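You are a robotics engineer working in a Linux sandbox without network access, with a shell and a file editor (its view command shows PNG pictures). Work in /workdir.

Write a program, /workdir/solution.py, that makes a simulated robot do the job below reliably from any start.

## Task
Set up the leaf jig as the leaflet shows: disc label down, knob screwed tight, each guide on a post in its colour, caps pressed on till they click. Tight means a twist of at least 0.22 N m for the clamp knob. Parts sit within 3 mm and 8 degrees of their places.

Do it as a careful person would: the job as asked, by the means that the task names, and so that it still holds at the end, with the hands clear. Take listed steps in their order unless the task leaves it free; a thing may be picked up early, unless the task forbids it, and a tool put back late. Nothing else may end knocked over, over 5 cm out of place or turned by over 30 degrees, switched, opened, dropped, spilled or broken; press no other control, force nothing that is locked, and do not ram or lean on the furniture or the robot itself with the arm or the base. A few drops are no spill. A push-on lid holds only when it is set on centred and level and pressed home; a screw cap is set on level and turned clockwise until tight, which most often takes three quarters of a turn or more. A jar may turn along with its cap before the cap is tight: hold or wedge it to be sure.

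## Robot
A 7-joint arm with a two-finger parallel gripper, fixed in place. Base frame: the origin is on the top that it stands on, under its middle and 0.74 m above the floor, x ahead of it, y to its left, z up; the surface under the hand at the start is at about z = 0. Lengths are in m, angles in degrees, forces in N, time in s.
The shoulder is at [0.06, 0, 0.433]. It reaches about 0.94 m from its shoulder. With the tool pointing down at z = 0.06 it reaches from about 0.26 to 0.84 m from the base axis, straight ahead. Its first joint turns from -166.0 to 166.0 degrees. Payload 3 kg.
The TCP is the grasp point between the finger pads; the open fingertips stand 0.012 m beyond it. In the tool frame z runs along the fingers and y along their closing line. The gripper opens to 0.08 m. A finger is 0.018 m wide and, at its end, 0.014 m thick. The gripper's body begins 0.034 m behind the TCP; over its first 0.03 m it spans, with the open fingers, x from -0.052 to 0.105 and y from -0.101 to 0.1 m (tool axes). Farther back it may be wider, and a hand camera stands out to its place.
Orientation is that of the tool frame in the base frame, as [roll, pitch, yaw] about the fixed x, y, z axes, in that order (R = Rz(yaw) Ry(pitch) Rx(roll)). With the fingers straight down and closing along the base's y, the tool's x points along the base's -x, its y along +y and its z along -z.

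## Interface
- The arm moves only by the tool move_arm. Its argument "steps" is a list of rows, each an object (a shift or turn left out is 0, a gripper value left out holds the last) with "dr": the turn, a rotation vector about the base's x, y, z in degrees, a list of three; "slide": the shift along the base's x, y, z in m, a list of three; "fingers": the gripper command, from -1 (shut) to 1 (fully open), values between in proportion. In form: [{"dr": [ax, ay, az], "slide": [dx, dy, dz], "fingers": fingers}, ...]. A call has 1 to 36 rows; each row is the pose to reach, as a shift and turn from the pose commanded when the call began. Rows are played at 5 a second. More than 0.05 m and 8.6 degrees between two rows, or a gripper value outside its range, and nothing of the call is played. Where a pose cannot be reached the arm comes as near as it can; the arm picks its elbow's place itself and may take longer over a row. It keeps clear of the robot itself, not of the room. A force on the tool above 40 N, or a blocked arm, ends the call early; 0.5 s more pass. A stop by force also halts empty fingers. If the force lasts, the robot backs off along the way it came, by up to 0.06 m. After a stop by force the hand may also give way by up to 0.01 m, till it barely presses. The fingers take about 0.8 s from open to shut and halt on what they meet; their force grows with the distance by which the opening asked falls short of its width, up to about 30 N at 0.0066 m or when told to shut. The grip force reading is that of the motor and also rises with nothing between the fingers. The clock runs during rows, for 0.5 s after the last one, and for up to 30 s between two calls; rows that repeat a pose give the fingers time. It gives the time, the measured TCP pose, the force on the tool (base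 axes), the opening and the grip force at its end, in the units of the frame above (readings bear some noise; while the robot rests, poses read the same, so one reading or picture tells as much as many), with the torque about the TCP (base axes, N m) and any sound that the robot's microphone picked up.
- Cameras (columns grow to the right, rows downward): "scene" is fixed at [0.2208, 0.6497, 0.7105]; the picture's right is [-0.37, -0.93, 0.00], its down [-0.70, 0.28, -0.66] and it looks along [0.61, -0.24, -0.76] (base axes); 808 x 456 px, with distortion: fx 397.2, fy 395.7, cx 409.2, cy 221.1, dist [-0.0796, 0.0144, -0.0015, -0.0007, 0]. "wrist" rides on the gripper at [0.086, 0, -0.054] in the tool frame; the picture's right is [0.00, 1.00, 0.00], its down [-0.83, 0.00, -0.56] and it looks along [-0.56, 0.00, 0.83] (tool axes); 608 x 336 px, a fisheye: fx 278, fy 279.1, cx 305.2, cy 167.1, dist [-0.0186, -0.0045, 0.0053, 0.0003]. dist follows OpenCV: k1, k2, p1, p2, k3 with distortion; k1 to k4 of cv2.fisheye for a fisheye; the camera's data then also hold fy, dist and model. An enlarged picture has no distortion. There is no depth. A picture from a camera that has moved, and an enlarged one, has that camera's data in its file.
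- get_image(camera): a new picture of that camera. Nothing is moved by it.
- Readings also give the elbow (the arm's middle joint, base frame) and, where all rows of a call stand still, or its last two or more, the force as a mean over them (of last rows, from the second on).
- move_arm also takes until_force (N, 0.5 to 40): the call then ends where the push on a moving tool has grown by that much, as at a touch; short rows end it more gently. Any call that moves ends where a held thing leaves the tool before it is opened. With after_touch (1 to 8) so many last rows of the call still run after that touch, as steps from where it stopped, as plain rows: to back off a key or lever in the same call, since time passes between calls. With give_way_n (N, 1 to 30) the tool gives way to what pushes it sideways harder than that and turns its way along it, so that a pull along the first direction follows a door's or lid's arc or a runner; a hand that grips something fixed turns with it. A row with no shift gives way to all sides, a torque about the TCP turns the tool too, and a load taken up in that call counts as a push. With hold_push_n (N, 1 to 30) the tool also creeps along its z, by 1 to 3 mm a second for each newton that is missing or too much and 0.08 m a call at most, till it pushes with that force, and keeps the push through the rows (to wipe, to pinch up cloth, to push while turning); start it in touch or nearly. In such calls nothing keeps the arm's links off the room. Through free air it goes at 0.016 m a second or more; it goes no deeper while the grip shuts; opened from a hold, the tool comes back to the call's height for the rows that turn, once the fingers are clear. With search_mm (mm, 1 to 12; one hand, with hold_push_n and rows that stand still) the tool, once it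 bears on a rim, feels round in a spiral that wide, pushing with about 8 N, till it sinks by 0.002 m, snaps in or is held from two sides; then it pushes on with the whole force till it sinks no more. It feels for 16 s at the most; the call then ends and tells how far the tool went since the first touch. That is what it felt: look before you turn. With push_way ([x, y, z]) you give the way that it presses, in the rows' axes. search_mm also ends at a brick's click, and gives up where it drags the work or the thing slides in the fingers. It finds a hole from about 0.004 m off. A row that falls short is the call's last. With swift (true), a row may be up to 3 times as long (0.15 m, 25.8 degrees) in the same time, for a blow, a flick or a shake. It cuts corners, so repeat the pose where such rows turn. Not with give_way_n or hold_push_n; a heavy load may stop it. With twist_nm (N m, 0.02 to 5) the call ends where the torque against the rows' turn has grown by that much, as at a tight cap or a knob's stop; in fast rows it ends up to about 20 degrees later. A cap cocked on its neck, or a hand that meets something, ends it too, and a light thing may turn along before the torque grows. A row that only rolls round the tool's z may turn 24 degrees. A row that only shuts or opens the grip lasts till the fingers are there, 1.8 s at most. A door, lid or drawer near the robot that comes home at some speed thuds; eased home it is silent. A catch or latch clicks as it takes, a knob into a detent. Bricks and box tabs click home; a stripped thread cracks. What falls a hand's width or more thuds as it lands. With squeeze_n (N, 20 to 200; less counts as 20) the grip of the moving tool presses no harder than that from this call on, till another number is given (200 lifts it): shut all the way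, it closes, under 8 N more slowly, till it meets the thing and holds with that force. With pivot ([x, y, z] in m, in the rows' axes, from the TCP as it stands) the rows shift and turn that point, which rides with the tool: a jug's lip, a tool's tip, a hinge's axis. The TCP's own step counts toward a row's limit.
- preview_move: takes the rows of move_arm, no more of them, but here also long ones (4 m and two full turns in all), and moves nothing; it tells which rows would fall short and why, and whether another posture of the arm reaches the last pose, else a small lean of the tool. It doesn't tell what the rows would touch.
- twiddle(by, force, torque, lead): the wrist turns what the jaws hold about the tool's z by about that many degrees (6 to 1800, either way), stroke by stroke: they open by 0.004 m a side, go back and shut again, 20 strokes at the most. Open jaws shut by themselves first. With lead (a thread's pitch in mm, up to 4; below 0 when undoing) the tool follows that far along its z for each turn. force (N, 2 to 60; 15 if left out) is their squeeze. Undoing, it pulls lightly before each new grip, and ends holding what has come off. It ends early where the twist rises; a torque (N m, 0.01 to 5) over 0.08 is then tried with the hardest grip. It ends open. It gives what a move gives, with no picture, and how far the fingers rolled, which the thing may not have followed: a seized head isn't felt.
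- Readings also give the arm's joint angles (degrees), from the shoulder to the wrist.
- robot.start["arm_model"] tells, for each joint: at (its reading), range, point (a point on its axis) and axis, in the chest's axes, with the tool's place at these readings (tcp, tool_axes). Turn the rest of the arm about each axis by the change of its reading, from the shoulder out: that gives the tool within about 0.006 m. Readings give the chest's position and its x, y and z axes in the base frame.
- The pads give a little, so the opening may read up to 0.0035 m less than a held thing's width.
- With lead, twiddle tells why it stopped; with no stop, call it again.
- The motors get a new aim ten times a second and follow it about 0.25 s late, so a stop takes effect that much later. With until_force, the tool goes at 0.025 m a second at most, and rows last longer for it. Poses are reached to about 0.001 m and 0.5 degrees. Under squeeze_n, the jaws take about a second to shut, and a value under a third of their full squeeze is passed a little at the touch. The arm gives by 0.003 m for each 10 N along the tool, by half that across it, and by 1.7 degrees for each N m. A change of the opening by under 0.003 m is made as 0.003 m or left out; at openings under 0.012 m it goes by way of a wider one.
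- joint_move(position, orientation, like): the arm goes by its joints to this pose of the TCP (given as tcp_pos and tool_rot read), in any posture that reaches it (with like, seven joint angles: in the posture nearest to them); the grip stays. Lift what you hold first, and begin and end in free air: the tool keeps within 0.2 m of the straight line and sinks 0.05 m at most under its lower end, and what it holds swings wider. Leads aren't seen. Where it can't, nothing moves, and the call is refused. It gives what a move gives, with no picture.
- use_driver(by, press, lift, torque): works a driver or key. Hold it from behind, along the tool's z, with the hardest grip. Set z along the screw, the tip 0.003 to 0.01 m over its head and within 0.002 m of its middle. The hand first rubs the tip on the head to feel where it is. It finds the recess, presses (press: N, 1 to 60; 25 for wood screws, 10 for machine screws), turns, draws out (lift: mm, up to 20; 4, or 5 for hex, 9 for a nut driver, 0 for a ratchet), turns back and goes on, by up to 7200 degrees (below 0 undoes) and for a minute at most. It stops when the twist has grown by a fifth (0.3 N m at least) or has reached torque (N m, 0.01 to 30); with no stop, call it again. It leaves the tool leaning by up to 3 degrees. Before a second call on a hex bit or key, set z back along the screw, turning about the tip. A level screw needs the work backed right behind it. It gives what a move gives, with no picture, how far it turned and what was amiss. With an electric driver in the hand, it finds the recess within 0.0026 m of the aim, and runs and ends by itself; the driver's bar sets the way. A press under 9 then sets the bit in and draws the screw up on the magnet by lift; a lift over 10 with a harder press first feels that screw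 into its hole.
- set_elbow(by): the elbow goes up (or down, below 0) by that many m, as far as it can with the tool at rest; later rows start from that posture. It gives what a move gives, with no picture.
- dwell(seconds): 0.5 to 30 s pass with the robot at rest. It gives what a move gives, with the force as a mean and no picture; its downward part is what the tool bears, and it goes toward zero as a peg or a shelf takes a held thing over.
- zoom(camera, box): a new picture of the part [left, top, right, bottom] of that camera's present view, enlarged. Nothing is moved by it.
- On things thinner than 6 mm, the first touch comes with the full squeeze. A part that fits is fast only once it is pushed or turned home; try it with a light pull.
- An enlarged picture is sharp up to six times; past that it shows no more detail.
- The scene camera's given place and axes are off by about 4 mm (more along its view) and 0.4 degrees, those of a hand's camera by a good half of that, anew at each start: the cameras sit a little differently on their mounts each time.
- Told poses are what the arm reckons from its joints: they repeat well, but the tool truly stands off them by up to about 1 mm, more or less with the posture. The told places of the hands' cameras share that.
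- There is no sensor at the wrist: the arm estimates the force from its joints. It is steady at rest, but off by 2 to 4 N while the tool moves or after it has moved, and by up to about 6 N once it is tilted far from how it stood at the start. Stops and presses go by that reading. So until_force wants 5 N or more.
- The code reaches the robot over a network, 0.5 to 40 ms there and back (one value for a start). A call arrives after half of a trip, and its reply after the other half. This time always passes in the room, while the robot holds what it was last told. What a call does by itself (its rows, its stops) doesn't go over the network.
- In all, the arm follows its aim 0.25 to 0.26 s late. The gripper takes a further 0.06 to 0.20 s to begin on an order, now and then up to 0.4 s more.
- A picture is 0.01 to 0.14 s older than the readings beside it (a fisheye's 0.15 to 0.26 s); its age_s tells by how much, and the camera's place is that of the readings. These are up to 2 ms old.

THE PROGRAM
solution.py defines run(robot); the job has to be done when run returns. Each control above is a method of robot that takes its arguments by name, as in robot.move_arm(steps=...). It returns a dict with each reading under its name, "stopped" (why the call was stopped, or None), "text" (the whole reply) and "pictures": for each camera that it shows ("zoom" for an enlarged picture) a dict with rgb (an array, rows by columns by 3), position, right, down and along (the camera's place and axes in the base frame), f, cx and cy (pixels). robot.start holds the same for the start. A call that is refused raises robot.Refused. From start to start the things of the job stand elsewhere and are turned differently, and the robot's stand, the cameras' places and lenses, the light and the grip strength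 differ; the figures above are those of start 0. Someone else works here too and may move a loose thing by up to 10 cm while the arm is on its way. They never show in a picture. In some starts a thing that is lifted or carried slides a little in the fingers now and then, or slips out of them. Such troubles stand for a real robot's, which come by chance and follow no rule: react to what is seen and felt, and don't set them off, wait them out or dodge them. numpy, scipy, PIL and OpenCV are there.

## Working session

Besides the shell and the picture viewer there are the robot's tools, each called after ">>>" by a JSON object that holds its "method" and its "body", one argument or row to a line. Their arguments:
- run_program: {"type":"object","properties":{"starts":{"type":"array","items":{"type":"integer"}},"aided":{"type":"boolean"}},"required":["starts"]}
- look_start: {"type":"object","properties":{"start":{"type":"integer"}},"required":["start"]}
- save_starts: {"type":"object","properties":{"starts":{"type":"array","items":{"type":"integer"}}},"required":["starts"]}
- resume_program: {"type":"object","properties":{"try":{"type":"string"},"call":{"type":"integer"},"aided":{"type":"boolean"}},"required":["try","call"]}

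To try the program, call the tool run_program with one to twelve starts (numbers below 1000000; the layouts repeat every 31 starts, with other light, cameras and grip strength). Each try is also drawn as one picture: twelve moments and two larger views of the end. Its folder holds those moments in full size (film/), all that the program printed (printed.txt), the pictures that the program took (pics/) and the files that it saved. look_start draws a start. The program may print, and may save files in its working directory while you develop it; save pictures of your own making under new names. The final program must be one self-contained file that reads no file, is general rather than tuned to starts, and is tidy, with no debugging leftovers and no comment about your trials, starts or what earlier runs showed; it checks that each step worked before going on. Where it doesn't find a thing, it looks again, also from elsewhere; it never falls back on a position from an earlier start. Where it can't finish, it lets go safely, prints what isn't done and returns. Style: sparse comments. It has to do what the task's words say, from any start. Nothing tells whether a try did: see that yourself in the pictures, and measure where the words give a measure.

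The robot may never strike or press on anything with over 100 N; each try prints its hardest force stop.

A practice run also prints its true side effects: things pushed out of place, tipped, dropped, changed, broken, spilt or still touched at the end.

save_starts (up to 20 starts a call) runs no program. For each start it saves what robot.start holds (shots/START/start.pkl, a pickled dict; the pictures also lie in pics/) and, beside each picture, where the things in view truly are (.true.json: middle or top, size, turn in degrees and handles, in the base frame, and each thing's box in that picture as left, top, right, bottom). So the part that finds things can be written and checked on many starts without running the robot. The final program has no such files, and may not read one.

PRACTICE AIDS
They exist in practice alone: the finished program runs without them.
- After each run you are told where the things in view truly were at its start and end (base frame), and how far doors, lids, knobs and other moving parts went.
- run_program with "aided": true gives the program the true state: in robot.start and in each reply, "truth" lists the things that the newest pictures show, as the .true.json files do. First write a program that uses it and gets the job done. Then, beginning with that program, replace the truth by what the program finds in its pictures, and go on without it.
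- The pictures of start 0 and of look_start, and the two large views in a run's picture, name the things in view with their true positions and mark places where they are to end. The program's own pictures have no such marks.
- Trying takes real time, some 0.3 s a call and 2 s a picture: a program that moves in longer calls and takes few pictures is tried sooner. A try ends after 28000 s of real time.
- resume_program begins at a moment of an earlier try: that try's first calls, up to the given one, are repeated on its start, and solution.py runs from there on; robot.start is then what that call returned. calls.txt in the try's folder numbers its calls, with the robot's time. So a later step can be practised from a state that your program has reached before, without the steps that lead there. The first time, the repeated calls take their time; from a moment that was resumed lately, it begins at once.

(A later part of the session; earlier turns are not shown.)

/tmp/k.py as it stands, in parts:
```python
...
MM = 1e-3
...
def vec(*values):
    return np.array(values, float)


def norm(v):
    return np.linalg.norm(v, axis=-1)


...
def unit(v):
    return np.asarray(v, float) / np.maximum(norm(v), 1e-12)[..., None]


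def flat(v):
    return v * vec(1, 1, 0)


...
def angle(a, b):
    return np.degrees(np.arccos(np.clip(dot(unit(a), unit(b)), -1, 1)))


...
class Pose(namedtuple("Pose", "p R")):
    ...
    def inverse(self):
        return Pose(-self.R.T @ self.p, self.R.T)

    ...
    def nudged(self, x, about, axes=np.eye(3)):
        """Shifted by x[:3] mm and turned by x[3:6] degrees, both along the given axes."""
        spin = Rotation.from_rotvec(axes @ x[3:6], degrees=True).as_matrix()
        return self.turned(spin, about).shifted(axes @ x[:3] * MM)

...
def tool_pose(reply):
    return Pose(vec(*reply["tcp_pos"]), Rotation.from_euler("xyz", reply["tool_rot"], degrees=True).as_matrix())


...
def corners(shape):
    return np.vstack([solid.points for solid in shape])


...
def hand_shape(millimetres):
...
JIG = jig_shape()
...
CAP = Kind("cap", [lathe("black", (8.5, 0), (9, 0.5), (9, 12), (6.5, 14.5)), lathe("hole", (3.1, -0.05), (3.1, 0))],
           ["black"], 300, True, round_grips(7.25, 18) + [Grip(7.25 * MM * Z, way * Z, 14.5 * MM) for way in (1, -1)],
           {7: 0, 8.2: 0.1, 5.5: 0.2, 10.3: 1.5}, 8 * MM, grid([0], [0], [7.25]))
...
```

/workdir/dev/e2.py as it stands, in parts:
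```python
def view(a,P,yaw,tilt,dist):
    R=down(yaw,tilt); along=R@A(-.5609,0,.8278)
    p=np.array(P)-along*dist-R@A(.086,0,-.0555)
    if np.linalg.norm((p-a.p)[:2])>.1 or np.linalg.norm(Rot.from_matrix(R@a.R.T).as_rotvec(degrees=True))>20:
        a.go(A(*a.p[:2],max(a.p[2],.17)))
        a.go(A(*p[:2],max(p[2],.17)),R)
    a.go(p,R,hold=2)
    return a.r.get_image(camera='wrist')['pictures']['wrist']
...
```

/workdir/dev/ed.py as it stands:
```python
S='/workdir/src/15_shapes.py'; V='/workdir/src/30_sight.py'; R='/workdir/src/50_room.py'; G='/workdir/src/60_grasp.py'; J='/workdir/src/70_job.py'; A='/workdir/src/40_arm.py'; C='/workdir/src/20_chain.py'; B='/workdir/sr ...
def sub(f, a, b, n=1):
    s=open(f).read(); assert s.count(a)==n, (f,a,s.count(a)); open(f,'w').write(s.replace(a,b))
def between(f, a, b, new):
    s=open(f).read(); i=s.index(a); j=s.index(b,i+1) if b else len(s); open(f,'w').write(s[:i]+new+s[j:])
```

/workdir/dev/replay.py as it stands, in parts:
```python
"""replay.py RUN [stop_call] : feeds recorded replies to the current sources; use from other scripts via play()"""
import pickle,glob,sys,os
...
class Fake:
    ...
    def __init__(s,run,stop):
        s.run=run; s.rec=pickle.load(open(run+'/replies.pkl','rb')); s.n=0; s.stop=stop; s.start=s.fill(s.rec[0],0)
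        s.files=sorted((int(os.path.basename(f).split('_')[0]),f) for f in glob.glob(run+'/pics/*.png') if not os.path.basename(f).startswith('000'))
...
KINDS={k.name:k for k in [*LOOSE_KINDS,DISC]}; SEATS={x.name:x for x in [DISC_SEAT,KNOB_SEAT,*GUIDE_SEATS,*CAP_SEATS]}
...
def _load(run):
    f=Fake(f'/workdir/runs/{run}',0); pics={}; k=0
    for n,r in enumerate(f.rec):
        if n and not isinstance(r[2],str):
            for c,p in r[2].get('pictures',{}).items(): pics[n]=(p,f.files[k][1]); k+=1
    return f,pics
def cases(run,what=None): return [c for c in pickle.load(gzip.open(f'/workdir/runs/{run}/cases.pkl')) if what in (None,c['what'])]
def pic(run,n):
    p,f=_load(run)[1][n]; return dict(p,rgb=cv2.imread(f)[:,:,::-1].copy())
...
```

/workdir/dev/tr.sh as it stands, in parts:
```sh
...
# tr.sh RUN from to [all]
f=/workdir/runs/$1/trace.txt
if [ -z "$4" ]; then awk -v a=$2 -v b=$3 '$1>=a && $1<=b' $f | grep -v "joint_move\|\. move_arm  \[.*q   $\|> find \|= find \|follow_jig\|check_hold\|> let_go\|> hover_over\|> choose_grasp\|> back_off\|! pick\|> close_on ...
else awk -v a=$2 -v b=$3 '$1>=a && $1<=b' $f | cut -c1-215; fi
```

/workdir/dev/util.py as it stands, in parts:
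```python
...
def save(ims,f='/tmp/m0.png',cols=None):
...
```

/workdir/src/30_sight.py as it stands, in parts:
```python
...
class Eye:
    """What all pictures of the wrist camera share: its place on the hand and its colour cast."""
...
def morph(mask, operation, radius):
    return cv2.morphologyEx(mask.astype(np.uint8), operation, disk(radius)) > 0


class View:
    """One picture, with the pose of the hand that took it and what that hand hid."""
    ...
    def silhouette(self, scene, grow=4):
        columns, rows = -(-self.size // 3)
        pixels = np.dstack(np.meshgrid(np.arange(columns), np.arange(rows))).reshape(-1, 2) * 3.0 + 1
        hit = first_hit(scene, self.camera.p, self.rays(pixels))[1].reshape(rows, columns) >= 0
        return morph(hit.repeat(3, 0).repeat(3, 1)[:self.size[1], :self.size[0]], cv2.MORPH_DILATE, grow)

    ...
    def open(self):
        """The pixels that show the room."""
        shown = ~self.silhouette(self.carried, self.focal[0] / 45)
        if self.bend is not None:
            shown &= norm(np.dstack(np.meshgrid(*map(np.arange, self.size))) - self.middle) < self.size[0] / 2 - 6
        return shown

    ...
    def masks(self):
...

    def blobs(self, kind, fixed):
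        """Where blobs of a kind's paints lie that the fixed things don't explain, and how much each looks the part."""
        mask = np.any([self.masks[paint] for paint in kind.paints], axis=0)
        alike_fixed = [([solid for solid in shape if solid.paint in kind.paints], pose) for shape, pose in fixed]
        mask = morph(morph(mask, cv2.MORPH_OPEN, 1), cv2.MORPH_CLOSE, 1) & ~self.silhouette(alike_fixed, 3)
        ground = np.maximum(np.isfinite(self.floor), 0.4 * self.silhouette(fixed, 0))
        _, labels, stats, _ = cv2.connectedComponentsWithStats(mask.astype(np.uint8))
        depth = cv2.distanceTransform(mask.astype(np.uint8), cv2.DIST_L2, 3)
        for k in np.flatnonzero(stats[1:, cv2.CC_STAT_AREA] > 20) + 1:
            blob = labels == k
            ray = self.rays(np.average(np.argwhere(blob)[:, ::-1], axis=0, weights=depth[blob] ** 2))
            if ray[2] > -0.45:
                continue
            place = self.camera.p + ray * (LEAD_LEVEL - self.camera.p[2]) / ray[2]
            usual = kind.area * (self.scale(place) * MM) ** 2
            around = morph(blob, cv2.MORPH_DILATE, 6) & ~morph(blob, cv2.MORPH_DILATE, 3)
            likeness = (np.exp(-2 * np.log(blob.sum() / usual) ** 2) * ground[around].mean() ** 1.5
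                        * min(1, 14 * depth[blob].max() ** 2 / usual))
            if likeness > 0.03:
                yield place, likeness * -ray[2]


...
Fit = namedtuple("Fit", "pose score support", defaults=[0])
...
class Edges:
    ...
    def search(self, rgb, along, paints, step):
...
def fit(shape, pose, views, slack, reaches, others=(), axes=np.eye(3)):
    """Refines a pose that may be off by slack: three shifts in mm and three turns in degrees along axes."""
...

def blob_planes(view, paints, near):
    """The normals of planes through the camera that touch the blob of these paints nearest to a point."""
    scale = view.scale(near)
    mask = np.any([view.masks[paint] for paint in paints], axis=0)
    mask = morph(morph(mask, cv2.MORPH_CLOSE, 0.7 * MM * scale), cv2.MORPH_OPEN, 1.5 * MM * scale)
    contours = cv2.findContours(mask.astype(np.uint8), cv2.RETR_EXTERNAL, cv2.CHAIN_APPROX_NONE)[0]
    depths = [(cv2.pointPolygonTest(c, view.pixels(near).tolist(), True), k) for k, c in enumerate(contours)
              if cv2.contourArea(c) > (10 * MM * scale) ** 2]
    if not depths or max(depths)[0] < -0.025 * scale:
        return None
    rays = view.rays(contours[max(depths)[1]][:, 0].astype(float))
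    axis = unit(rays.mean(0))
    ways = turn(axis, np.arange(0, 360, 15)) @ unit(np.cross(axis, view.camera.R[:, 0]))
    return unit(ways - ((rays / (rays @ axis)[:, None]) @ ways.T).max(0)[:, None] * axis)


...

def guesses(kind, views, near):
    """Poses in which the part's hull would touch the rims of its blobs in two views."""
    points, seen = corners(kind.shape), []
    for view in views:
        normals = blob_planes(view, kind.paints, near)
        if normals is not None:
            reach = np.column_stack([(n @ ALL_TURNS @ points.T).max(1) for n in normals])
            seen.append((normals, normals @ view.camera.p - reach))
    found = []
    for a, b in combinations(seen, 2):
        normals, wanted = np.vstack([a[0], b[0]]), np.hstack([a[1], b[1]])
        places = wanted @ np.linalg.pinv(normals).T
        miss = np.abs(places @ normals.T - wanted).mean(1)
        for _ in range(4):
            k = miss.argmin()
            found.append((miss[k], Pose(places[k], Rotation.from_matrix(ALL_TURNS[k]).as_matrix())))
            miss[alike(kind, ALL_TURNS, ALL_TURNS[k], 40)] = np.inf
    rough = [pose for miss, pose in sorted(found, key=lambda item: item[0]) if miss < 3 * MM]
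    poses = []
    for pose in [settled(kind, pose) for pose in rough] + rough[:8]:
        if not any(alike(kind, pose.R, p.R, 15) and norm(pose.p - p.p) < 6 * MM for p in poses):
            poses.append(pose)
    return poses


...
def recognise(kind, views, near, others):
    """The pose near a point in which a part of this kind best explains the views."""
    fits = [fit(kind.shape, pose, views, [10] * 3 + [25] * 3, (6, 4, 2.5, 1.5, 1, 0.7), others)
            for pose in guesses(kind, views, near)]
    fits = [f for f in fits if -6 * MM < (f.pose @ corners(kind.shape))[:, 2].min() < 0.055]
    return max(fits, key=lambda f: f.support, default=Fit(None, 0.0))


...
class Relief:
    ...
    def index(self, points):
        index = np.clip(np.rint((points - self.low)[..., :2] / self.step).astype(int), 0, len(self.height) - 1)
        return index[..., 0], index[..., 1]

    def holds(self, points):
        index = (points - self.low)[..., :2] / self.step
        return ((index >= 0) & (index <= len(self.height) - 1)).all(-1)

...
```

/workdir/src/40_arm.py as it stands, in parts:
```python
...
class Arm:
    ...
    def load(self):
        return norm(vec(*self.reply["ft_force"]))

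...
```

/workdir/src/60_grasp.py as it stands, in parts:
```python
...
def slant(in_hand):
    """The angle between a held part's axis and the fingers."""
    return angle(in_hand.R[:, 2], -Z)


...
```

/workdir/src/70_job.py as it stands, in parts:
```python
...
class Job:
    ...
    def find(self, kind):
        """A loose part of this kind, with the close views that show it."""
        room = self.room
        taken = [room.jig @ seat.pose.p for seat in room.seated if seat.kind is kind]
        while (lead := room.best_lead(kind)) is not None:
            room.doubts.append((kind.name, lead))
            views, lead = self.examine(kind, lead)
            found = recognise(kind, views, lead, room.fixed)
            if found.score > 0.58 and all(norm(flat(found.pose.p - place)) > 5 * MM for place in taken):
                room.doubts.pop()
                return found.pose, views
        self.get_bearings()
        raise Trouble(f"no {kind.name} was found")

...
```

```bash
cd /workdir/dev; cat > h1.py <<'E'
# collects check_hold cases from traces
import re,glob,pickle,sys
exec(open('replay.py').read())
def parse(s):
    m=re.search(r'<\[([^\]]*)\] tilt ([\d.]+)@(-?\d+) x@(-?[\d.]+)>',s); p=vec(*map(float,m[1].split()))*MM; T,H,A=(np.radians(float(m[k])) for k in (2,3,4))
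    z=vec(np.sin(T)*np.cos(H),np.sin(T)*np.sin(H),np.cos(T)); x=vec(np.cos(A),np.sin(A),0); x[2]=-(x@z)/(z[2] if abs(z[2])>1e-3 else 1e-3); x=unit(x); x=unit(x-z*(x@z))
    return Pose(p,np.column_stack([x,np.cross(z,x),z]))
out=[]
for d in sorted(glob.glob('/workdir/runs/02[08]_*')+glob.glob('/workdir/runs/03[68]_*')):
    run=os.path.basename(d)
    L=open(d+'/trace.txt').read().split('\n'); rec=pickle.load(open(d+'/replies.pkl','rb')); cs=cases(run)
    kind=before=None; jig=None; where='pick'
    for i,l in enumerate(L):
        if '> close_on' in l:
            kind=re.search(r'close_on (.*?) Grasp',l)[1]; before=parse(l.split('inhand')[1]); where='pick'
        if '> hover_over' in l: where='hover'
        if '> check_hold' in l and kind!='disc':
            n=int(l[:4]); c=[c for c in cs if c['n']<=n][-1]; r=rec[n-1][2]
            nxt=next(x for x in L[i+1:] if ' held ' in x or '! check_hold' in x)
            if '!' in nxt: continue
            after=parse(nxt); hand=tool_pose(r); K=KINDS[kind]
            mid=(corners(K.shape).max(0)+corners(K.shape).min(0))/2
            ts=rec[n][2].get('truth') or []
            t=min(ts,key=lambda t:norm(vec(*t['centre'])-hand@after@mid)) if ts else None
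            out.append(dict(run=run,n=n,kind=kind,before=tuple(before),after=tuple(after),hand=tuple(hand),width=r['width'],mount=c['mount'],cast=c['cast'],jig=c['jig'],seated=c['seated'],where=where,
               true=None if t is None else hand.inverse@vec(*t['centre']),tname=t and t['name'],ttilt=t and t.get('tilt'),scores=[float(re.search(r's=([\d.]+)',x)[1]) for x in L[i+1:L.index(nxt,i)] if ' fit ' in x]))
            before=after
pickle.dump(out,open('/workdir/dev/holds.pkl','wb')); print(len(out))
E
python h1.py; cat > h2.py <<'E'
exec(open('replay.py').read())
H=pickle.load(open('holds.pkl','rb'))
from collections import defaultdict
E=defaultdict(list)
for h in H:
    K=KINDS[h['kind']]; mid=(corners(K.shape).max(0)+corners(K.shape).min(0))/2
    if h['true'] is None: continue
    b,a=Pose(*h['before'])@mid-h['true'],Pose(*h['after'])@mid-h['true']
    if norm(a)>0.02: continue
    E[h['kind'],h['where']].append(a/MM)
    if h['where']=='hover' and (norm(a-b)>1.2*MM or norm(a)>2*MM): print(h['run'],h['n'],h['kind'],'before',b/MM,'after',a/MM,'tilt %.0f'%slant(Pose(*h['after'])),h['ttilt'],h['scores'][:3])
for k,v in E.items(): print(k,len(v),np.median(v,0),np.percentile(np.abs(v-np.median(v,0)),90,axis=0))
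E
python h2.py
```

```text
937
020_start101 325 blue guide before [ 0.3  0.  -6.5] after [ 0.3  0.  -0.1] tilt 0 0 [0.99]
020_start103 393 red guide before [ 1.6 -0.5 -1.5] after [ 1.5 -0.5 -1.4] tilt 2 0 [0.97]
020_start103 440 blue guide before [ 1.4  0.  -1.8] after [ 1.4  0.  -1.8] tilt 0 0 [0.96]
020_start103 488 red guide before [ 1.3  0.7 -1.5] after [ 1.3  0.8 -1.5] tilt 0 0 [0.97]
020_start103 622 cap before [ 1.1  0.3 -2. ] after [ 7.9  0.3 -8. ] tilt 21 0 [0.52, 0.59, 0.58]
020_start103 668 cap before [-3.7  0.4 -1.7] after [ 1.4  0.3 -1.4] tilt 1 1 [0.9]
020_start103 671 cap before [ 1.6  0.9 -1.1] after [ 1.8  1.  -1.3] tilt 1 1 [0.8]
020_start103 909 cap before [ 0.9  0.8 -1.7] after [ 0.9  0.8 -1.7] tilt 1 1 [1.0]
020_start106 337 red guide before [ 0.5  0.1 -2. ] after [ 0.6  0.2 -0.5] tilt 3 3 [1.0]
020_start106 484 red guide before [ 0.7 -0.6 -3. ] after [ 0.4 -0.5 -0.6] tilt 5 5 [1.0]
020_start107 302 red guide before [-0.2 -0.6 -1.8] after [ 0.1 -0.6 -0.2] tilt 11 3 [0.96]
020_start107 440 cap before [ 0.5 -0.1 -1.7] after [ 0.3 -0.1 -0.2] tilt 1 0 [1.0]
020_start110 474 cap before [-0.2  0.7 -1. ] after [ 3.8  0.6 -4.8] tilt 3 1 [0.64, 0.61, 0.65]
020_start110 477 cap before [ 4.6  0.5 -4.5] after [ 5.7  0.5 -5.4] tilt 17 3 [0.66, 0.61, 0.64]
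020_start46 704 cap before [ 0.9 -0.  -0.7] after [-0.1  0.1  0. ] tilt 7 0 [0.77, 0.79, 0.79]
028_start112 260 blue guide before [-0.2 -0.2 -7.3] after [-0.2 -0.3 -0.7] tilt 1 0 [0.97]
028_start112 404 cap before [ 2.1 -0.7 -2.7] after [ 1.7 -0.8 -1.9] tilt 2 2 [0.61, 0.49, 0.63]
028_start114 755 cap before [-0.7  1.8 -0.7] after [ 0.9  1.8 -2.4] tilt 0 180 [0.53, 0.59, 0.61]
028_start114 766 cap before [1.7 0.9 2.1] after [ 1.   0.9 -0.7] tilt 5 159 [0.85]
028_start115 151 knob before [ 0.4 -0.2 -2.6] after [ 0.5 -0.3 -0.7] tilt 0 0 [0.99]
028_start115 307 blue guide before [ 0.2  0.1 -2.4] after [ 0.   0.1 -0.4] tilt 3 4 [1.0]
028_start118 615 cap before [-0.   0.5 -0.4] after [ 5.6  0.5 -5.6] tilt 5 0 [0.65, 0.6, 0.51]
028_start118 618 cap before [ 5.8 -0.3 -4.9] after [ 0.4 -0.3 -0. ] tilt 2 5 [0.83]
036_start114 196 knob before [ 0.7  0.7 -1.4] after [1.4 0.7 0.2] tilt 1 0 [0.92]
036_start114 257 red guide before [-0.3 -0.2 -4.1] after [-0.2 -0.2 -0.5] tilt 1 1 [0.97]
036_start114 781 cap before [ 0.8 -1.  -1.8] after [ 0.4 -1.  -0.2] tilt 0 1 [0.99]
036_start124 298 red guide before [-0.2 -0.5 -2.4] after [-0.4 -0.5 -0.4] tilt 4 4 [1.0]
036_start127 147 knob before [ 1.6 -1.2 -0.3] after [ 1.6 -1.2 -0.3] tilt 0 0 [0.97]
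036_start130 356 blue guide before [ 0.1 -0.1 -4.6] after [ 0.2 -0.  -0.9] tilt 0 1 [0.98]
036_start130 447 cap before [ 0.2  0.8 -0.8] after [ 4.1  0.8 -4.5] tilt 5 0 [0.68, 0.78, 0.67]
036_start130 450 cap before [ 4.2 -0.1 -4.1] after [ 0.1 -0.1 -0.3] tilt 2 4 [0.81]
036_start132 259 blue guide before [ 1.9 -0.7 -0.4] after [ 2.  -0.6 -0.5] tilt 0 0 [0.95]
036_start132 543 cap before [ 1.4 -0.8 -0.5] after [ 2.1 -0.7 -1.1] tilt 1 1 [0.78]
036_start133 352 red guide before [ 0.4 -0.2 -3.1] after [ 0.3 -0.1 -0.4] tilt 0 0 [0.96]
036_start133 408 blue guide before [-0.1 -0.5 -4.3] after [ 0.4 -0.4 -1.2] tilt 1 1 [0.97]
036_start133 505 cap before [-0.2 -0.3 -0.7] after [ 2.4 -0.2 -3.1] tilt 3 0 [0.63, 0.65, 0.65]
036_start134 816 cap before [ 0.4  0.1 -0.7] after [ 4.8  0.  -4.6] tilt 4 1 [0.69, 0.71, 0.71]
036_start134 819 cap before [ 4.4  0.2 -4.5] after [ 3.2  0.2 -3.4] tilt 4 5 [0.58, 0.57, 0.71]
038_start131 574 cap before [ 0.7  0.5 -0.6] after [ 5.7  0.5 -5.5] tilt 5 1 [0.64, 0.61, 0.61]
038_start131 577 cap before [ 5.8 -0.1 -4.8] after [ 0.8 -0.1  0.1] tilt 2 5 [0.94]
038_start135 296 red guide before [ 0.5 -1.1 -2.8] after [ 0.2 -1.3 -0.9] tilt 4 4 [0.97]
038_start138 465 cap before [-0.2 -0.5 -0.8] after [ 1.6 -0.5 -2.5] tilt 3 0 [0.61, 0.59, 0.69]
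038_start138 673 cap before [ 0.2  0.2 -0.5] after [ 3.6  0.1 -3.6] tilt 1 1 [0.62, 0.64, 0.57]
038_start138 676 cap before [ 3.7 -0.3 -3.8] after [ 6.9 -0.4 -6.8] tilt 5 3 [0.58, 0.55, 0.55]
038_start138 679 cap before [ 6.9  0.3 -6.2] after [ 8.3  0.3 -7.4] tilt 8 7 [0.52, 0.49, 0.57]
038_start138 1956 cap before [ 0.1  0.6 -0.5] after [ 3.4  0.6 -3.7] tilt 2 0 [0.58, 0.57, 0.6]
038_start138 1959 cap before [ 3.5  0.  -3.5] after [ 6.   0.1 -5.7] tilt 5 2 [0.53, 0.59, 0.51]
038_start142 459 cap before [ 0.6  0.1 -1.3] after [ 3.8  0.1 -4.5] tilt 4 1 [0.69, 0.66, 0.63]
038_start142 462 cap before [ 3.9  0.2 -3.6] after [ 0.3  0.1 -0.2] tilt 1 5 [0.93]
038_start143 150 knob before [ 0.3  0.  -2. ] after [ 0.6 -0.  -0.3] tilt 0 0 [0.93]
038_start143 345 blue guide before [ 0.8 -0.1 -2.2] after [ 0.5 -0.2 -0.5] tilt 3 3 [0.96]
('knob', 'pick') 81 [ 0.6 -0.  -0.6] [1.2 0.9 1. ]
('knob', 'hover') 44 [ 0.6  0.1 -0.6] [0.8 0.8 0.8]
('red guide', 'pick') 102 [ 0.3 -0.  -0.5] [0.9 0.9 0.7]
('red guide', 'hover') 90 [ 0.1 -0.1 -0.4] [0.7 0.8 0.7]
('blue guide', 'pick') 91 [ 0.3  0.1 -0.5] [0.7 0.9 0.7]
('blue guide', 'hover') 92 [ 0.5  0.  -0.5] [0.9 0.7 0.8]
('cap', 'pick') 246 [ 0.1  0.  -0.3] [1.5 0.8 1.4]
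('cap', 'hover') 191 [ 0.2  0.1 -0.4] [1.5 0.8 1.4]
```

```bash
cd /workdir/dev; cat > h3.py <<'E'
exec(open('replay.py').read())
from collections import defaultdict
H=pickle.load(open('holds.pkl','rb'))
def build(h):
    f,pics=_load(h['run']); eye=Eye(f.start); eye.mount,eye.cast=Pose(*h['mount']),h['cast']; hand=Pose(*h['hand'])
    return View(pic(h['run'],h['n']),eye,hand,[(hand_shape(round(h['width']/MM)),hand)]),hand
if not os.path.exists('holdviews.pkl'):
    out=[]
    for h in H:
        K=KINDS[h['kind']]; mid=(corners(K.shape).max(0)+corners(K.shape).min(0))/2
        if h['true'] is None or h['kind']!='cap' or norm(Pose(*h['after'])@mid-h['true'])>0.02: continue
        p=pic(h['run'],h['n']); out.append((h,p))
    pickle.dump(out,open('holdviews.pkl','wb'))
D=pickle.load(open('holdviews.pkl','rb'))
class E0: pass
def view_of(h,p):
    eye=E0(); eye.mount,eye.cast=Pose(*h['mount']),h['cast']; hand=Pose(*h['hand'])
    return View(p,eye,hand,[(hand_shape(round(h['width']/MM)),hand)]),hand
def fixed_of(h):
    jig=Pose(*h['jig']); return [(JIG,jig)]+[(SEATS[s].kind.shape,jig@SEATS[s].pose) for s in h['seated']]
def evaluate(fn,where,show=2.0):
    errs=[]; tilts=[]; sc=[]
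    for h,p in D:
        if h['where']!=where: continue
        K=KINDS[h['kind']]; mid=(corners(K.shape).max(0)+corners(K.shape).min(0))/2; before=Pose(*h['before'])
        if where=='hover' and (abs((before@mid-h['true'])[0])>3*MM or h['ttilt']>20): continue
        v,hand=view_of(h,p); a,s=fn(K,before,v,hand,h); e=(a@mid-h['true'])/MM; errs.append(e); sc.append(s)
        tl=angle((hand@a).R[:,2],Z); tilts.append(abs(tl-h['ttilt']))
        if norm(e[:2])>show or (where=='hover' and tilts[-1]>4): print('   ',h['run'],h['n'],e,'s%.2f'%s,'tilt %.0f/%d'%(tl,h['ttilt']))
    errs=np.array(errs); print(where,len(errs),'med',np.median(errs,0),'p90',np.percentile(np.abs(errs),90,0),'max',np.abs(errs).max(0),'tilt p90 %.1f'%np.percentile(tilts,90),'score p5 %.2f'%np.percentile(sc,5))
def make(slack=(2,0.4,2),others=False,good=0.7,accept=0.5):
    def fn(kind,before,view,hand,h):
        found = Fit(None, 0.0)
        for slide, tilt in product((0, 8), (0, -12, 12, -25, 25)):
            guess = hand @ before.nudged(vec(0, 0, slide, 0, tilt, 0), before @ kind.grips[0].middle)
            trial = fit(kind.shape, guess, [view], [*slack, 1, 3, 1 + 9 * kind.is_round], (5, 3, 2, 1, 0.7), fixed_of(h) if others else (), axes=hand.R)
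            found = trial if trial.score > found.score + 0.25 else found
            if found.score > good: break
        return (hand.inverse @ found.pose if found.score > accept else before),found.score
    return fn
E
cat > q.py <<'E'
exec(open('h3.py').read())
print('base'); evaluate(make(),'hover')
print('others'); evaluate(make(others=True),'hover')
print('slack'); evaluate(make(slack=(0.3,0.4,3),others=True),'hover')
E
time python q.py
```

```text
base
    020_start101 422 [ 3.7  0.2 -3. ] s0.65 tilt 4/0
    020_start103 622 [ 3.9  0.3 -4.7] s0.51 tilt 3/0
    020_start103 671 [ 1.9  1.  -1.3] s0.80 tilt 1/1
    020_start110 474 [ 3.3  0.6 -4.4] s0.66 tilt 4/1
    028_start118 615 [ 5.6  0.5 -5.6] s0.65 tilt 5/0
    036_start130 447 [ 4.1  0.9 -4.5] s0.68 tilt 4/0
    036_start132 543 [ 2.1 -0.7 -1.1] s0.77 tilt 1/1
    036_start133 505 [ 2.4 -0.3 -3.1] s0.63 tilt 3/0
    036_start134 816 [ 4.8  0.1 -4.6] s0.69 tilt 5/1
    038_start131 574 [ 5.7  0.5 -5.4] s0.66 tilt 4/1
    038_start138 673 [ 3.7  0.2 -3.7] s0.63 tilt 2/1
    038_start138 1956 [ 3.4  0.7 -3.6] s0.58 tilt 2/0
    038_start142 459 [ 3.8  0.1 -4.5] s0.69 tilt 4/1
hover 178 med [ 0.2  0.1 -0.4] p90 [1.3 0.8 1.1] max [5.7 1.4 5.6] tilt p90 1.4 score p5 0.65
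others
    020_start103 671 [ 1.8  1.  -1.3] s1.00 tilt 1/1
hover 178 med [ 0.1  0.  -0.3] p90 [0.9 0.8 0.9] max [1.8 1.4 2. ] tilt p90 0.9 score p5 0.90
slack
    028_start112 404 [ 2.  -0.8 -2.1] s0.97 tilt 0/2
    028_start119 440 [-0.2 -0.4 -0. ] s1.00 tilt 1/5
    028_start121 487 [-0.7 -0.  -0.8] s1.00 tilt 1/5
hover 178 med [ 0.2  0.  -0.4] p90 [0.9 0.8 0.9] max [2.  1.4 2.1] tilt p90 0.8 score p5 0.90
real	0m23.746s
user	0m21.598s
sys	0m1.217s
```

```bash
cd /workdir/dev; cat > q.py <<'E'
exec(open('h3.py').read())
print('others'); evaluate(make(others=True),'pick',2.5)
E
time python q.py
cat > e.py <<'E'
exec(open('ed.py').read())
sub(J,"""(5, 3, 2, 1, 0.7),
                        axes=arm.pose.R)""","""(5, 3, 2, 1, 0.7),
                        self.room.fixed, arm.pose.R)""")
E
python e.py
```

```text
others
    020_start103 865 [-2.8 -0.9  1.1] s1.00 tilt 98/88
    020_start46 606 [-3.7  0.   3.5] s0.72 tilt 77/88
    036_start124 430 [ 2.8  0.6 -1.1] s1.00 tilt 84/90
    036_start125 521 [-2.6  0.5  2.3] s0.72 tilt 76/88
    038_start144 517 [ 4.6 -0.3 -3.7] s0.98 tilt 82/89
pick 246 med [ 0.2  0.  -0.3] p90 [1.5 0.8 1.3] max [4.6 2.2 3.7] tilt p90 4.2 score p5 0.76
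real	0m7.748s
user	0m7.767s
sys	0m0.184s
```

```bash
cd /workdir/dev; grep "= examine\|= recognise\|truth\|no cap" ../runs/038_start138/trace.txt | awk '$1>=696 && $1<=1830' | cut -c1-130 | grep -v "= examine \[\[\]" | head -70; cat > q.py <<'E'
exec(open('replay.py').read())
run='038_start138'
cs=[c for c in cases(run,'recognise') if c['n']>696]
print([(c['n'],len(c['views'])) for c in cs][:40])
print([(t['name'],t['centre'],t.get('tilt')) for t in cs[0]['truth'] if 'cap' in t['name']])
ims=[]
for c in cs[:40]:
    if len(c['views'])==3 and norm(flat(c['where']-vec(.508,.161,0)))<0.1 and len(ims)<12:
        for v in c['views']:
            im=np.clip(pic(run,v[0])['rgb']*1.5,0,255).astype(np.uint8); im=cv2.resize(im,(260,260),interpolation=cv2.INTER_AREA); cv2.putText(im,str(v[0]),(3,14),0,.5,(255,255,0)); ims.append(im)
save(ims,cols=6)
E
python q.py
```

```text
 712   = examine [[V,V,V],[583.1 144.2  17. ]] 1.3s
 712   = recognise Fit(None s=0.00 sup=0) 0.2s
 729   = examine [[V,V,V],[300.5  38.7  17. ]] 1.3s
 729   = recognise Fit(None s=0.00 sup=0) 0.2s
 733   = recognise Fit(None s=0.00 sup=0) 0.0s
 750   = examine [[V,V,V],[557.9 133.1  17. ]] 1.2s
 750   = recognise Fit(None s=0.00 sup=0) 0.2s
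 768   = examine [[V,V,V],[538.9 153.9  17. ]] 1.2s
 768   = recognise Fit(None s=0.00 sup=0) 0.2s
 784   = examine [[V,V,V],[ 207.9 -122.2   17. ]] 1.2s
 784   = recognise Fit(None s=0.00 sup=0) 0.2s
 802   = examine [[V,V,V],[574.7 208.5  17. ]] 1.2s
 802   = recognise Fit(None s=0.00 sup=0) 0.2s
 818   = examine [[V,V,V],[539.1 224.3  17. ]] 1.2s
 818   = recognise Fit(<[525.2 236.3  63.5] tilt 178.9@-172 x@23.1> s=0.95 sup=221) 0.6s
 818     truth black post cap [ 0.1 -0.7 -1.7] 0
 837   = examine [[V,V,V],[438.2 100.1  17. ]] 1.1s
 837   = recognise Fit(None s=0.00 sup=0) 0.2s
 854   = examine [[V,V,V],[481.  132.8  17. ]] 1.2s
 854   = recognise Fit(None s=0.00 sup=0) 0.2s
 870   = examine [[V,V,V],[553.5 182.4  17. ]] 1.1s
 870   = recognise Fit(None s=0.00 sup=0) 0.2s
 889   = examine [[V,V,V],[473.1  49.1  17. ]] 1.1s
 889   = recognise Fit(None s=0.00 sup=0) 0.2s
 905   = examine [[V,V,V],[500.1 211.9  17. ]] 1.1s
 905   = recognise Fit(None s=0.00 sup=0) 0.2s
 925   = examine [[V,V,V],[ 296.6 -176.5   17. ]] 1.1s
 925   = recognise Fit(None s=0.00 sup=0) 0.2s
 941   = examine [[V,V,V],[530.5 128.3  17. ]] 1.2s
 941   = recognise Fit(None s=0.00 sup=0) 0.2s
 957   = examine [[V,V,V],[527.7 184.2  17. ]] 1.3s
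 957   = recognise Fit(None s=0.00 sup=0) 0.3s
 973   = examine [[V,V,V],[621.1 183.9  17. ]] 1.3s
 973   = recognise Fit(None s=0.00 sup=0) 0.2s
 989   = examine [[V,V,V],[498.2  30.7  17. ]] 1.3s
 989   = recognise Fit(None s=0.00 sup=0) 0.2s
1006   = examine [[V,V,V],[ 245.9 -136.2   17. ]] 1.2s
1006   = recognise Fit(None s=0.00 sup=0) 0.2s
1024   = examine [[V,V,V],[ 98.  251.5  17. ]] 1.2s
1024   = recognise Fit(None s=0.00 sup=0) 0.2s
1042   = examine [[V,V,V],[268.7  18.2  17. ]] 1.2s
1042   = recognise Fit(None s=0.00 sup=0) 0.2s
1060   = examine [[V,V,V],[ 265.6 -155.9   17. ]] 1.1s
1060   = recognise Fit(None s=0.00 sup=0) 0.2s
1079   = examine [[V,V,V],[459.5 184.8  17. ]] 1.2s
1079   = recognise Fit(<[432.6 178.1  51.6] tilt 3.3@-13 x@-82.6> s=0.91 sup=235) 0.7s
1079     truth black post cap [ 0.  -0.   0.9] 0
1099   = examine [[V,V,V],[ 317.1 -209.6   17. ]] 1.2s
1099   = recognise Fit(None s=0.00 sup=0) 0.2s
1135  ! find Trouble('no cap was found')
1135 ! pick Trouble('no cap was found')
1152   = examine [[V,V,V],[285.9  33.7  17. ]] 1.2s
1152   = recognise Fit(None s=0.00 sup=0) 0.2s
1171   = examine [[V,V,V],[487.4  51.   17. ]] 1.1s
1171   = recognise Fit(None s=0.00 sup=0) 0.2s
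1188   = examine [[V,V,V],[ 207.2 -123.6   17. ]] 1.1s
1188   = recognise Fit(None s=0.00 sup=0) 0.2s
1206   = examine [[V,V,V],[537.9 153.8  17. ]] 1.1s
1206   = recognise Fit(None s=0.00 sup=0) 0.2s
1222   = examine [[V,V,V],[571.9 163.9  17. ]] 1.1s
1222   = recognise Fit(None s=0.00 sup=0) 0.2s
1240   = examine [[V,V,V],[537.3 222.9  17. ]] 1.1s
1240   = recognise Fit(<[524.9 236.5  51. ] tilt 0.5@-44 x@118.5> s=0.94 sup=175) 0.6s
1240     truth black post cap [-0.1 -0.5  0.2] 0
1256   = examine [[V,V,V],[479.3 134.6  17. ]] 1.1s
1256   = recognise Fit(None s=0.00 sup=0) 0.3s
1274   = examine [[V,V,V],[578.5 198.3  17. ]] 1.1s
1274   = recognise Fit(None s=0.00 sup=0) 0.2s
1290   = examine [[V,V,V],[543.3 183.5  17. ]] 1.1s
1290   = recognise Fit(None s=0.00 sup=0) 0.2s
[(712, 3), (729, 3), (733, 0), (750, 3), (768, 3), (784, 3), (802, 3), (818, 3), (837, 3), (854, 3), (870, 3), (889, 3), (905, 3), (925, 3), (941, 3), (957, 3), (973, 3), (989, 3), (1006, 3), (1024, 3), (1042, 3), (1060, 3), (1079, 3), (1099, 3), (1152, 3), (1171, 3), (1188, 3), (1206, 3), (1222, 3), (1240, 3), (1256, 3), (1274, 3), (1290, 3), (1306, 3), (1324, 3), (1342, 3), (1360, 3), (1376, 3), (1394, 3), (1450, 3)]
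[('black post cap', [0.525, 0.237, 0.058], 0), ('black post cap', [0.54, 0.154, 0.046], 180), ('black post cap', [0.491, 0.086, 0.058], 0), ('black post cap', [0.433, 0.178, 0.058], 0)]
```

View /tmp/m0.png

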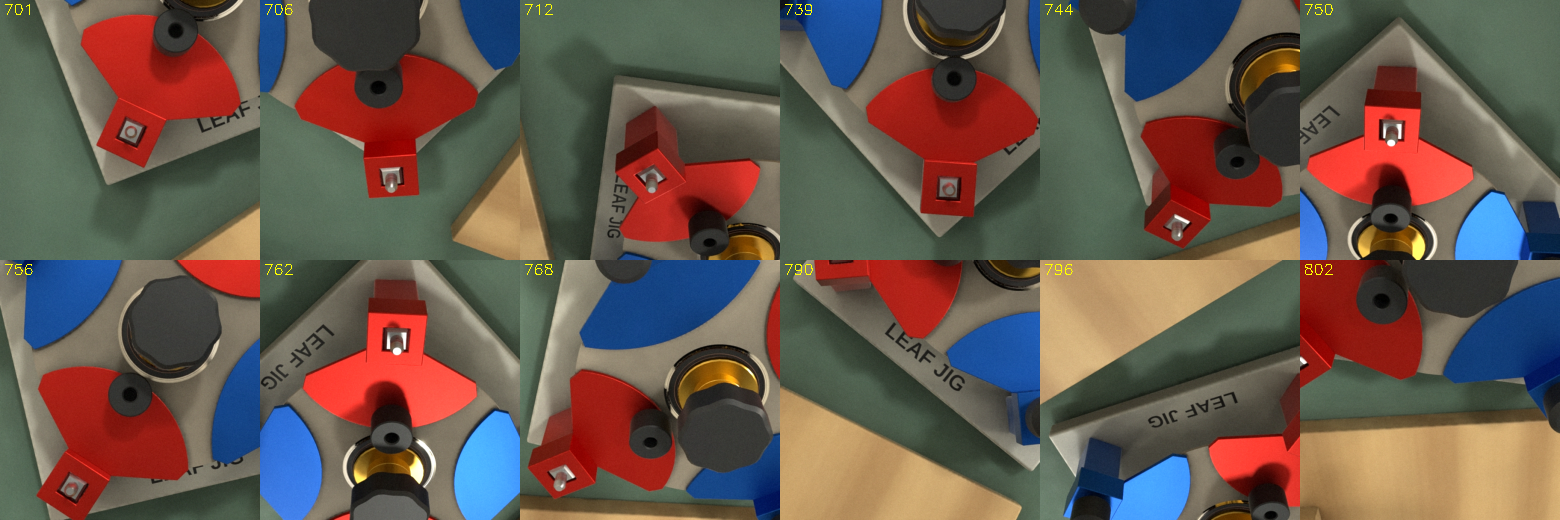

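```bash
cd /workdir/dev; cat > r1.py <<'E'
exec(open('replay.py').read())
import sys
from multiprocessing import Pool
NAMES={'cap':'cap','knob':'knob','red guide':'red','blue guide':'blue'}
def listing():
    out=[]
    for d in sorted(glob.glob('/workdir/runs/02[08]_*')+glob.glob('/workdir/runs/03[68]_*')):
        run=os.path.basename(d)
        for c in cases(run,'recognise'):
            if len(c['views'])<2 or not c['truth']: continue
            jig=Pose(*c['jig']); seats=[jig@SEATS[s].pose.p for s in c['seated'] if SEATS[s].kind.name==c['kind']]
            ts=[t for t in c['truth'] if NAMES[c['kind']] in t['name'] and 'jig' not in t['name'] and norm(flat(vec(*t['centre'])-c['where']))<0.04 and not any(norm(flat(vec(*t['centre'])-s))<(0.004 if c['kind']=='cap' else 0.03) for s in seats)]
            if ts:
                c={k:v for k,v in c.items() if k not in('carved','table')}; c['near']=ts; c['run']=run; c['pics']=[pic(run,v[0]) for v in c['views']]; out.append(c)
    return out
if not os.path.exists('recs.pkl'): pickle.dump(listing(),open('recs.pkl','wb'))
class E0: pass
def views_of(c):
    eye=E0(); eye.mount,eye.cast=Pose(*c['mount']),c['cast']
    return [View(p,eye,Pose(*v[1]),[(hand_shape(round(v[2]/MM)),Pose(*v[1]))]) for v,p in zip(c['views'],c['pics'])]
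def fixed_of(h):
    jig=Pose(*h['jig']); return [(JIG,jig)]+[(SEATS[s].kind.shape,jig@SEATS[s].pose) for s in h['seated']]
C=pickle.load(open('recs.pkl','rb'))
def one(i):
    c=C[i]; K=KINDS[c['kind']]; f=recognise(K,views_of(c),c['where'],fixed_of(c))
    if f.pose is None: return i,0,99
    m=f.pose@((corners(K.shape).max(0)+corners(K.shape).min(0))/2)
    return i,f.score,min(norm(vec(*t['centre'])-m) for t in c['truth'])/MM
def bench(kinds):
    cv2.setNumThreads(1)
    idx=[i for i,c in enumerate(C) if c['kind'] in kinds]
    with Pool(2) as p: R=p.map(one,idx,4)
    bad=[(i,s,e) for i,s,e in R if s<=0.58 or e>3.5]
    print(len(idx),'cases; missed',sum(s<=0.58 for i,s,e in R),'wrong',sum(s>0.58 and e>3.5 for i,s,e in R))
    print('; '.join(f"{i}:{C[i]['run'][-3:]}/{C[i]['n']} {s:.2f} {e:.0f}" for i,s,e in bad))
E
cat > q.py <<'E'
exec(open('r1.py').read())
from collections import Counter
print(Counter(c['kind'] for c in C))
bench(['cap'])
E
time OMP_NUM_THREADS=1 OPENBLAS_NUM_THREADS=1 python q.py
```

```text
bash:  9182 Killed                     OMP_NUM_THREADS=1 OPENBLAS_NUM_THREADS=1 python q.py

real	2m46.204s
user	0m23.864s
sys	0m58.940s
```

```bash
cd /workdir/dev; free -m | head -2; rm -f recs.pkl; python - <<'E'
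s=open('r1.py').read()
s=s.replace("c['pics']=[pic(run,v[0]) for v in c['views']]","c['pics']=[_load(run)[1][v[0]] for v in c['views']]")
s=s.replace("View(p,eye,Pose(*v[1])","View(dict(p[0],rgb=cv2.imread(p[1])[:,:,::-1].copy()),eye,Pose(*v[1])")
open('r1.py','w').write(s)
E
time OMP_NUM_THREADS=1 OPENBLAS_NUM_THREADS=1 timeout 570 python q.py
```

```text
               total        used        free      shared  buff/cache   available
Mem:            3984         266        3815          13          55        3718
Counter({'cap': 330, 'red guide': 109, 'blue guide': 92, 'knob': 82})multiprocessing.pool.RemoteTraceback: 
"""
Traceback (most recent call last):
  File "<string>", line 25, in one
  File "<string>", line 1914, in recognise
  File "<string>", line 1908, in _case
KeyError: 'job'
"""

The above exception was the direct cause of the following exception:

Traceback (most recent call last):
  File "/workdir/dev/q.py", line 4, in <module>
    bench(['cap'])
    ~~~~~^^^^^^^^^
  File "<string>", line 32, in bench
KeyError: 'job'

real	0m6.079s
user	0m6.811s
sys	0m0.228s
```

```bash
cd /workdir/dev; sed -i "s/f=recognise(K,/f=_rec0(K,/" r1.py; sed -i "s/^class E0: pass/class E0: pass\nfit=_fit0/" r1.py; time OMP_NUM_THREADS=1 OPENBLAS_NUM_THREADS=1 timeout 570 python q.py
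```

```text
Counter({'cap': 330, 'red guide': 109, 'blue guide': 92, 'knob': 82})
330 cases; missed 35 wrong 4
184:114/738 0.99 19; 406:134/720 0.94 11; 446:136/723 0.96 12; 477:138/750 0.00 99; 478:138/768 0.00 99; 479:138/870 0.00 99; 480:138/941 0.00 99; 481:138/957 0.00 99; 482:138/1206 0.00 99; 483:138/1222 0.00 99; 484:138/1290 0.00 99; 485:138/1306 0.00 99; 486:138/1376 0.00 99; 487:138/1502 0.00 99; 488:138/1537 0.00 99; 489:138/1553 0.00 99; 490:138/1569 0.00 99; 491:138/1677 0.00 99; 496:138/2061 0.00 99; 497:138/2237 0.00 99; 498:138/2309 0.00 99; 499:138/2471 0.00 99; 500:138/2538 0.00 99; 501:138/2574 0.00 99; 502:138/2767 0.00 99; 503:138/2801 0.00 99; 504:138/2926 0.00 99; 505:138/2996 0.00 99; 506:138/3154 0.00 99; 507:138/3190 0.00 99; 508:138/3279 0.00 99; 509:138/3352 0.00 99; 511:138/3501 0.00 99; 512:138/3571 0.00 99; 513:138/3603 0.00 99; 514:138/3710 0.00 99; 587:144/482 0.56 2; 595:144/949 0.56 1; 606:145/548 0.91 26
real	2m58.865s
user	5m53.528s
sys	0m0.552s
```

```bash
cd /workdir/dev; cat > e.py <<'E'
exec(open('ed.py').read())
sub(V,'''    def blobs(self, kind, fixed):
        """Where blobs of a kind's paints lie that the fixed things don't explain, and how much each looks the part."""
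        mask = np.any([self.masks[paint] for paint in kind.paints], axis=0)
        alike_fixed = [([solid for solid in shape if solid.paint in kind.paints], pose) for shape, pose in fixed]
        mask = morph(morph(mask, cv2.MORPH_OPEN, 1), cv2.MORPH_CLOSE, 1) & ~self.silhouette(alike_fixed, 3)
''','''    def unexplained(self, kind, fixed):
        """The pixels in a kind's paints that the fixed things don't account for."""
        mask = np.any([self.masks[paint] for paint in kind.paints], axis=0)
        alike_fixed = [([solid for solid in shape if solid.paint in kind.paints], pose) for shape, pose in fixed]
        return morph(morph(mask, cv2.MORPH_OPEN, 1), cv2.MORPH_CLOSE, 1) & ~self.silhouette(alike_fixed, 3)

    def blobs(self, kind, fixed):
        """Where a loose part of this kind may lie, and how much each blob looks the part."""
        mask = self.unexplained(kind, fixed)
''')
sub(V,'''def blob_planes(view, paints, near):
    """The normals of planes through the camera that touch the blob of these paints nearest to a point."""
    scale = view.scale(near)
    mask = np.any([view.masks[paint] for paint in paints], axis=0)
    mask = morph(morph(mask, cv2.MORPH_CLOSE, 0.7 * MM * scale), cv2.MORPH_OPEN, 1.5 * MM * scale)
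''','''def blob_planes(view, mask, near, neck):
    """The normals of planes through the camera that touch the blob nearest to a point, cut off at thin necks."""
    scale = view.scale(near)
    mask = morph(morph(mask, cv2.MORPH_CLOSE, 0.7 * MM * scale), cv2.MORPH_OPEN, neck * scale)
''')
sub(V,'''def guesses(kind, views, near):''','''def guesses(kind, views, near, fixed):''')
sub(V,'''blob_planes(view, kind.paints, near)''','''blob_planes(view, view.unexplained(kind, fixed), near, (5 if kind is CAP else 1.5) * MM)''')
sub(V,'''guesses(kind, views, near)]''','''guesses(kind, views, near, others)]''')
E
python e.py; cat >> r1.py <<'E'
def bench_idx(idx):
    cv2.setNumThreads(1)
    with Pool(2) as p: R=p.map(one,idx,2)
    print('; '.join(f"{i}:{C[i]['run'][-3:]}/{C[i]['n']} {s:.2f} {e:.0f}" for i,s,e in R))
E
cat > q.py <<'E'
exec(open('r1.py').read())
bench_idx([*range(477,492),587,595])
ims=[]
for i in (587,184,406,606):
  for v in views_of(C[i]):
    ims+= [cv2.resize(np.clip(v.rgb*1.5,0,255).astype(np.uint8),(260,260),interpolation=cv2.INTER_AREA)]
for v in views_of(C[477])+views_of(C[478]): ims+=[cv2.resize(lab(v),(260,260),interpolation=cv2.INTER_AREA)]
save(ims,cols=6)
E
time OMP_NUM_THREADS=1 OPENBLAS_NUM_THREADS=1 timeout 570 python q.py
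```

```text
477:138/750 0.82 1; 478:138/768 0.86 1; 479:138/870 0.00 99; 480:138/941 0.79 1; 481:138/957 0.00 99; 482:138/1206 0.89 1; 483:138/1222 0.00 99; 484:138/1290 0.00 99; 485:138/1306 0.86 1; 486:138/1376 0.00 99; 487:138/1502 0.88 1; 488:138/1537 0.00 99; 489:138/1553 0.00 99; 490:138/1569 0.00 99; 491:138/1677 0.00 99; 587:144/482 0.56 2; 595:144/949 0.66 1
real	0m7.441s
user	0m12.863s
sys	0m0.258s
```

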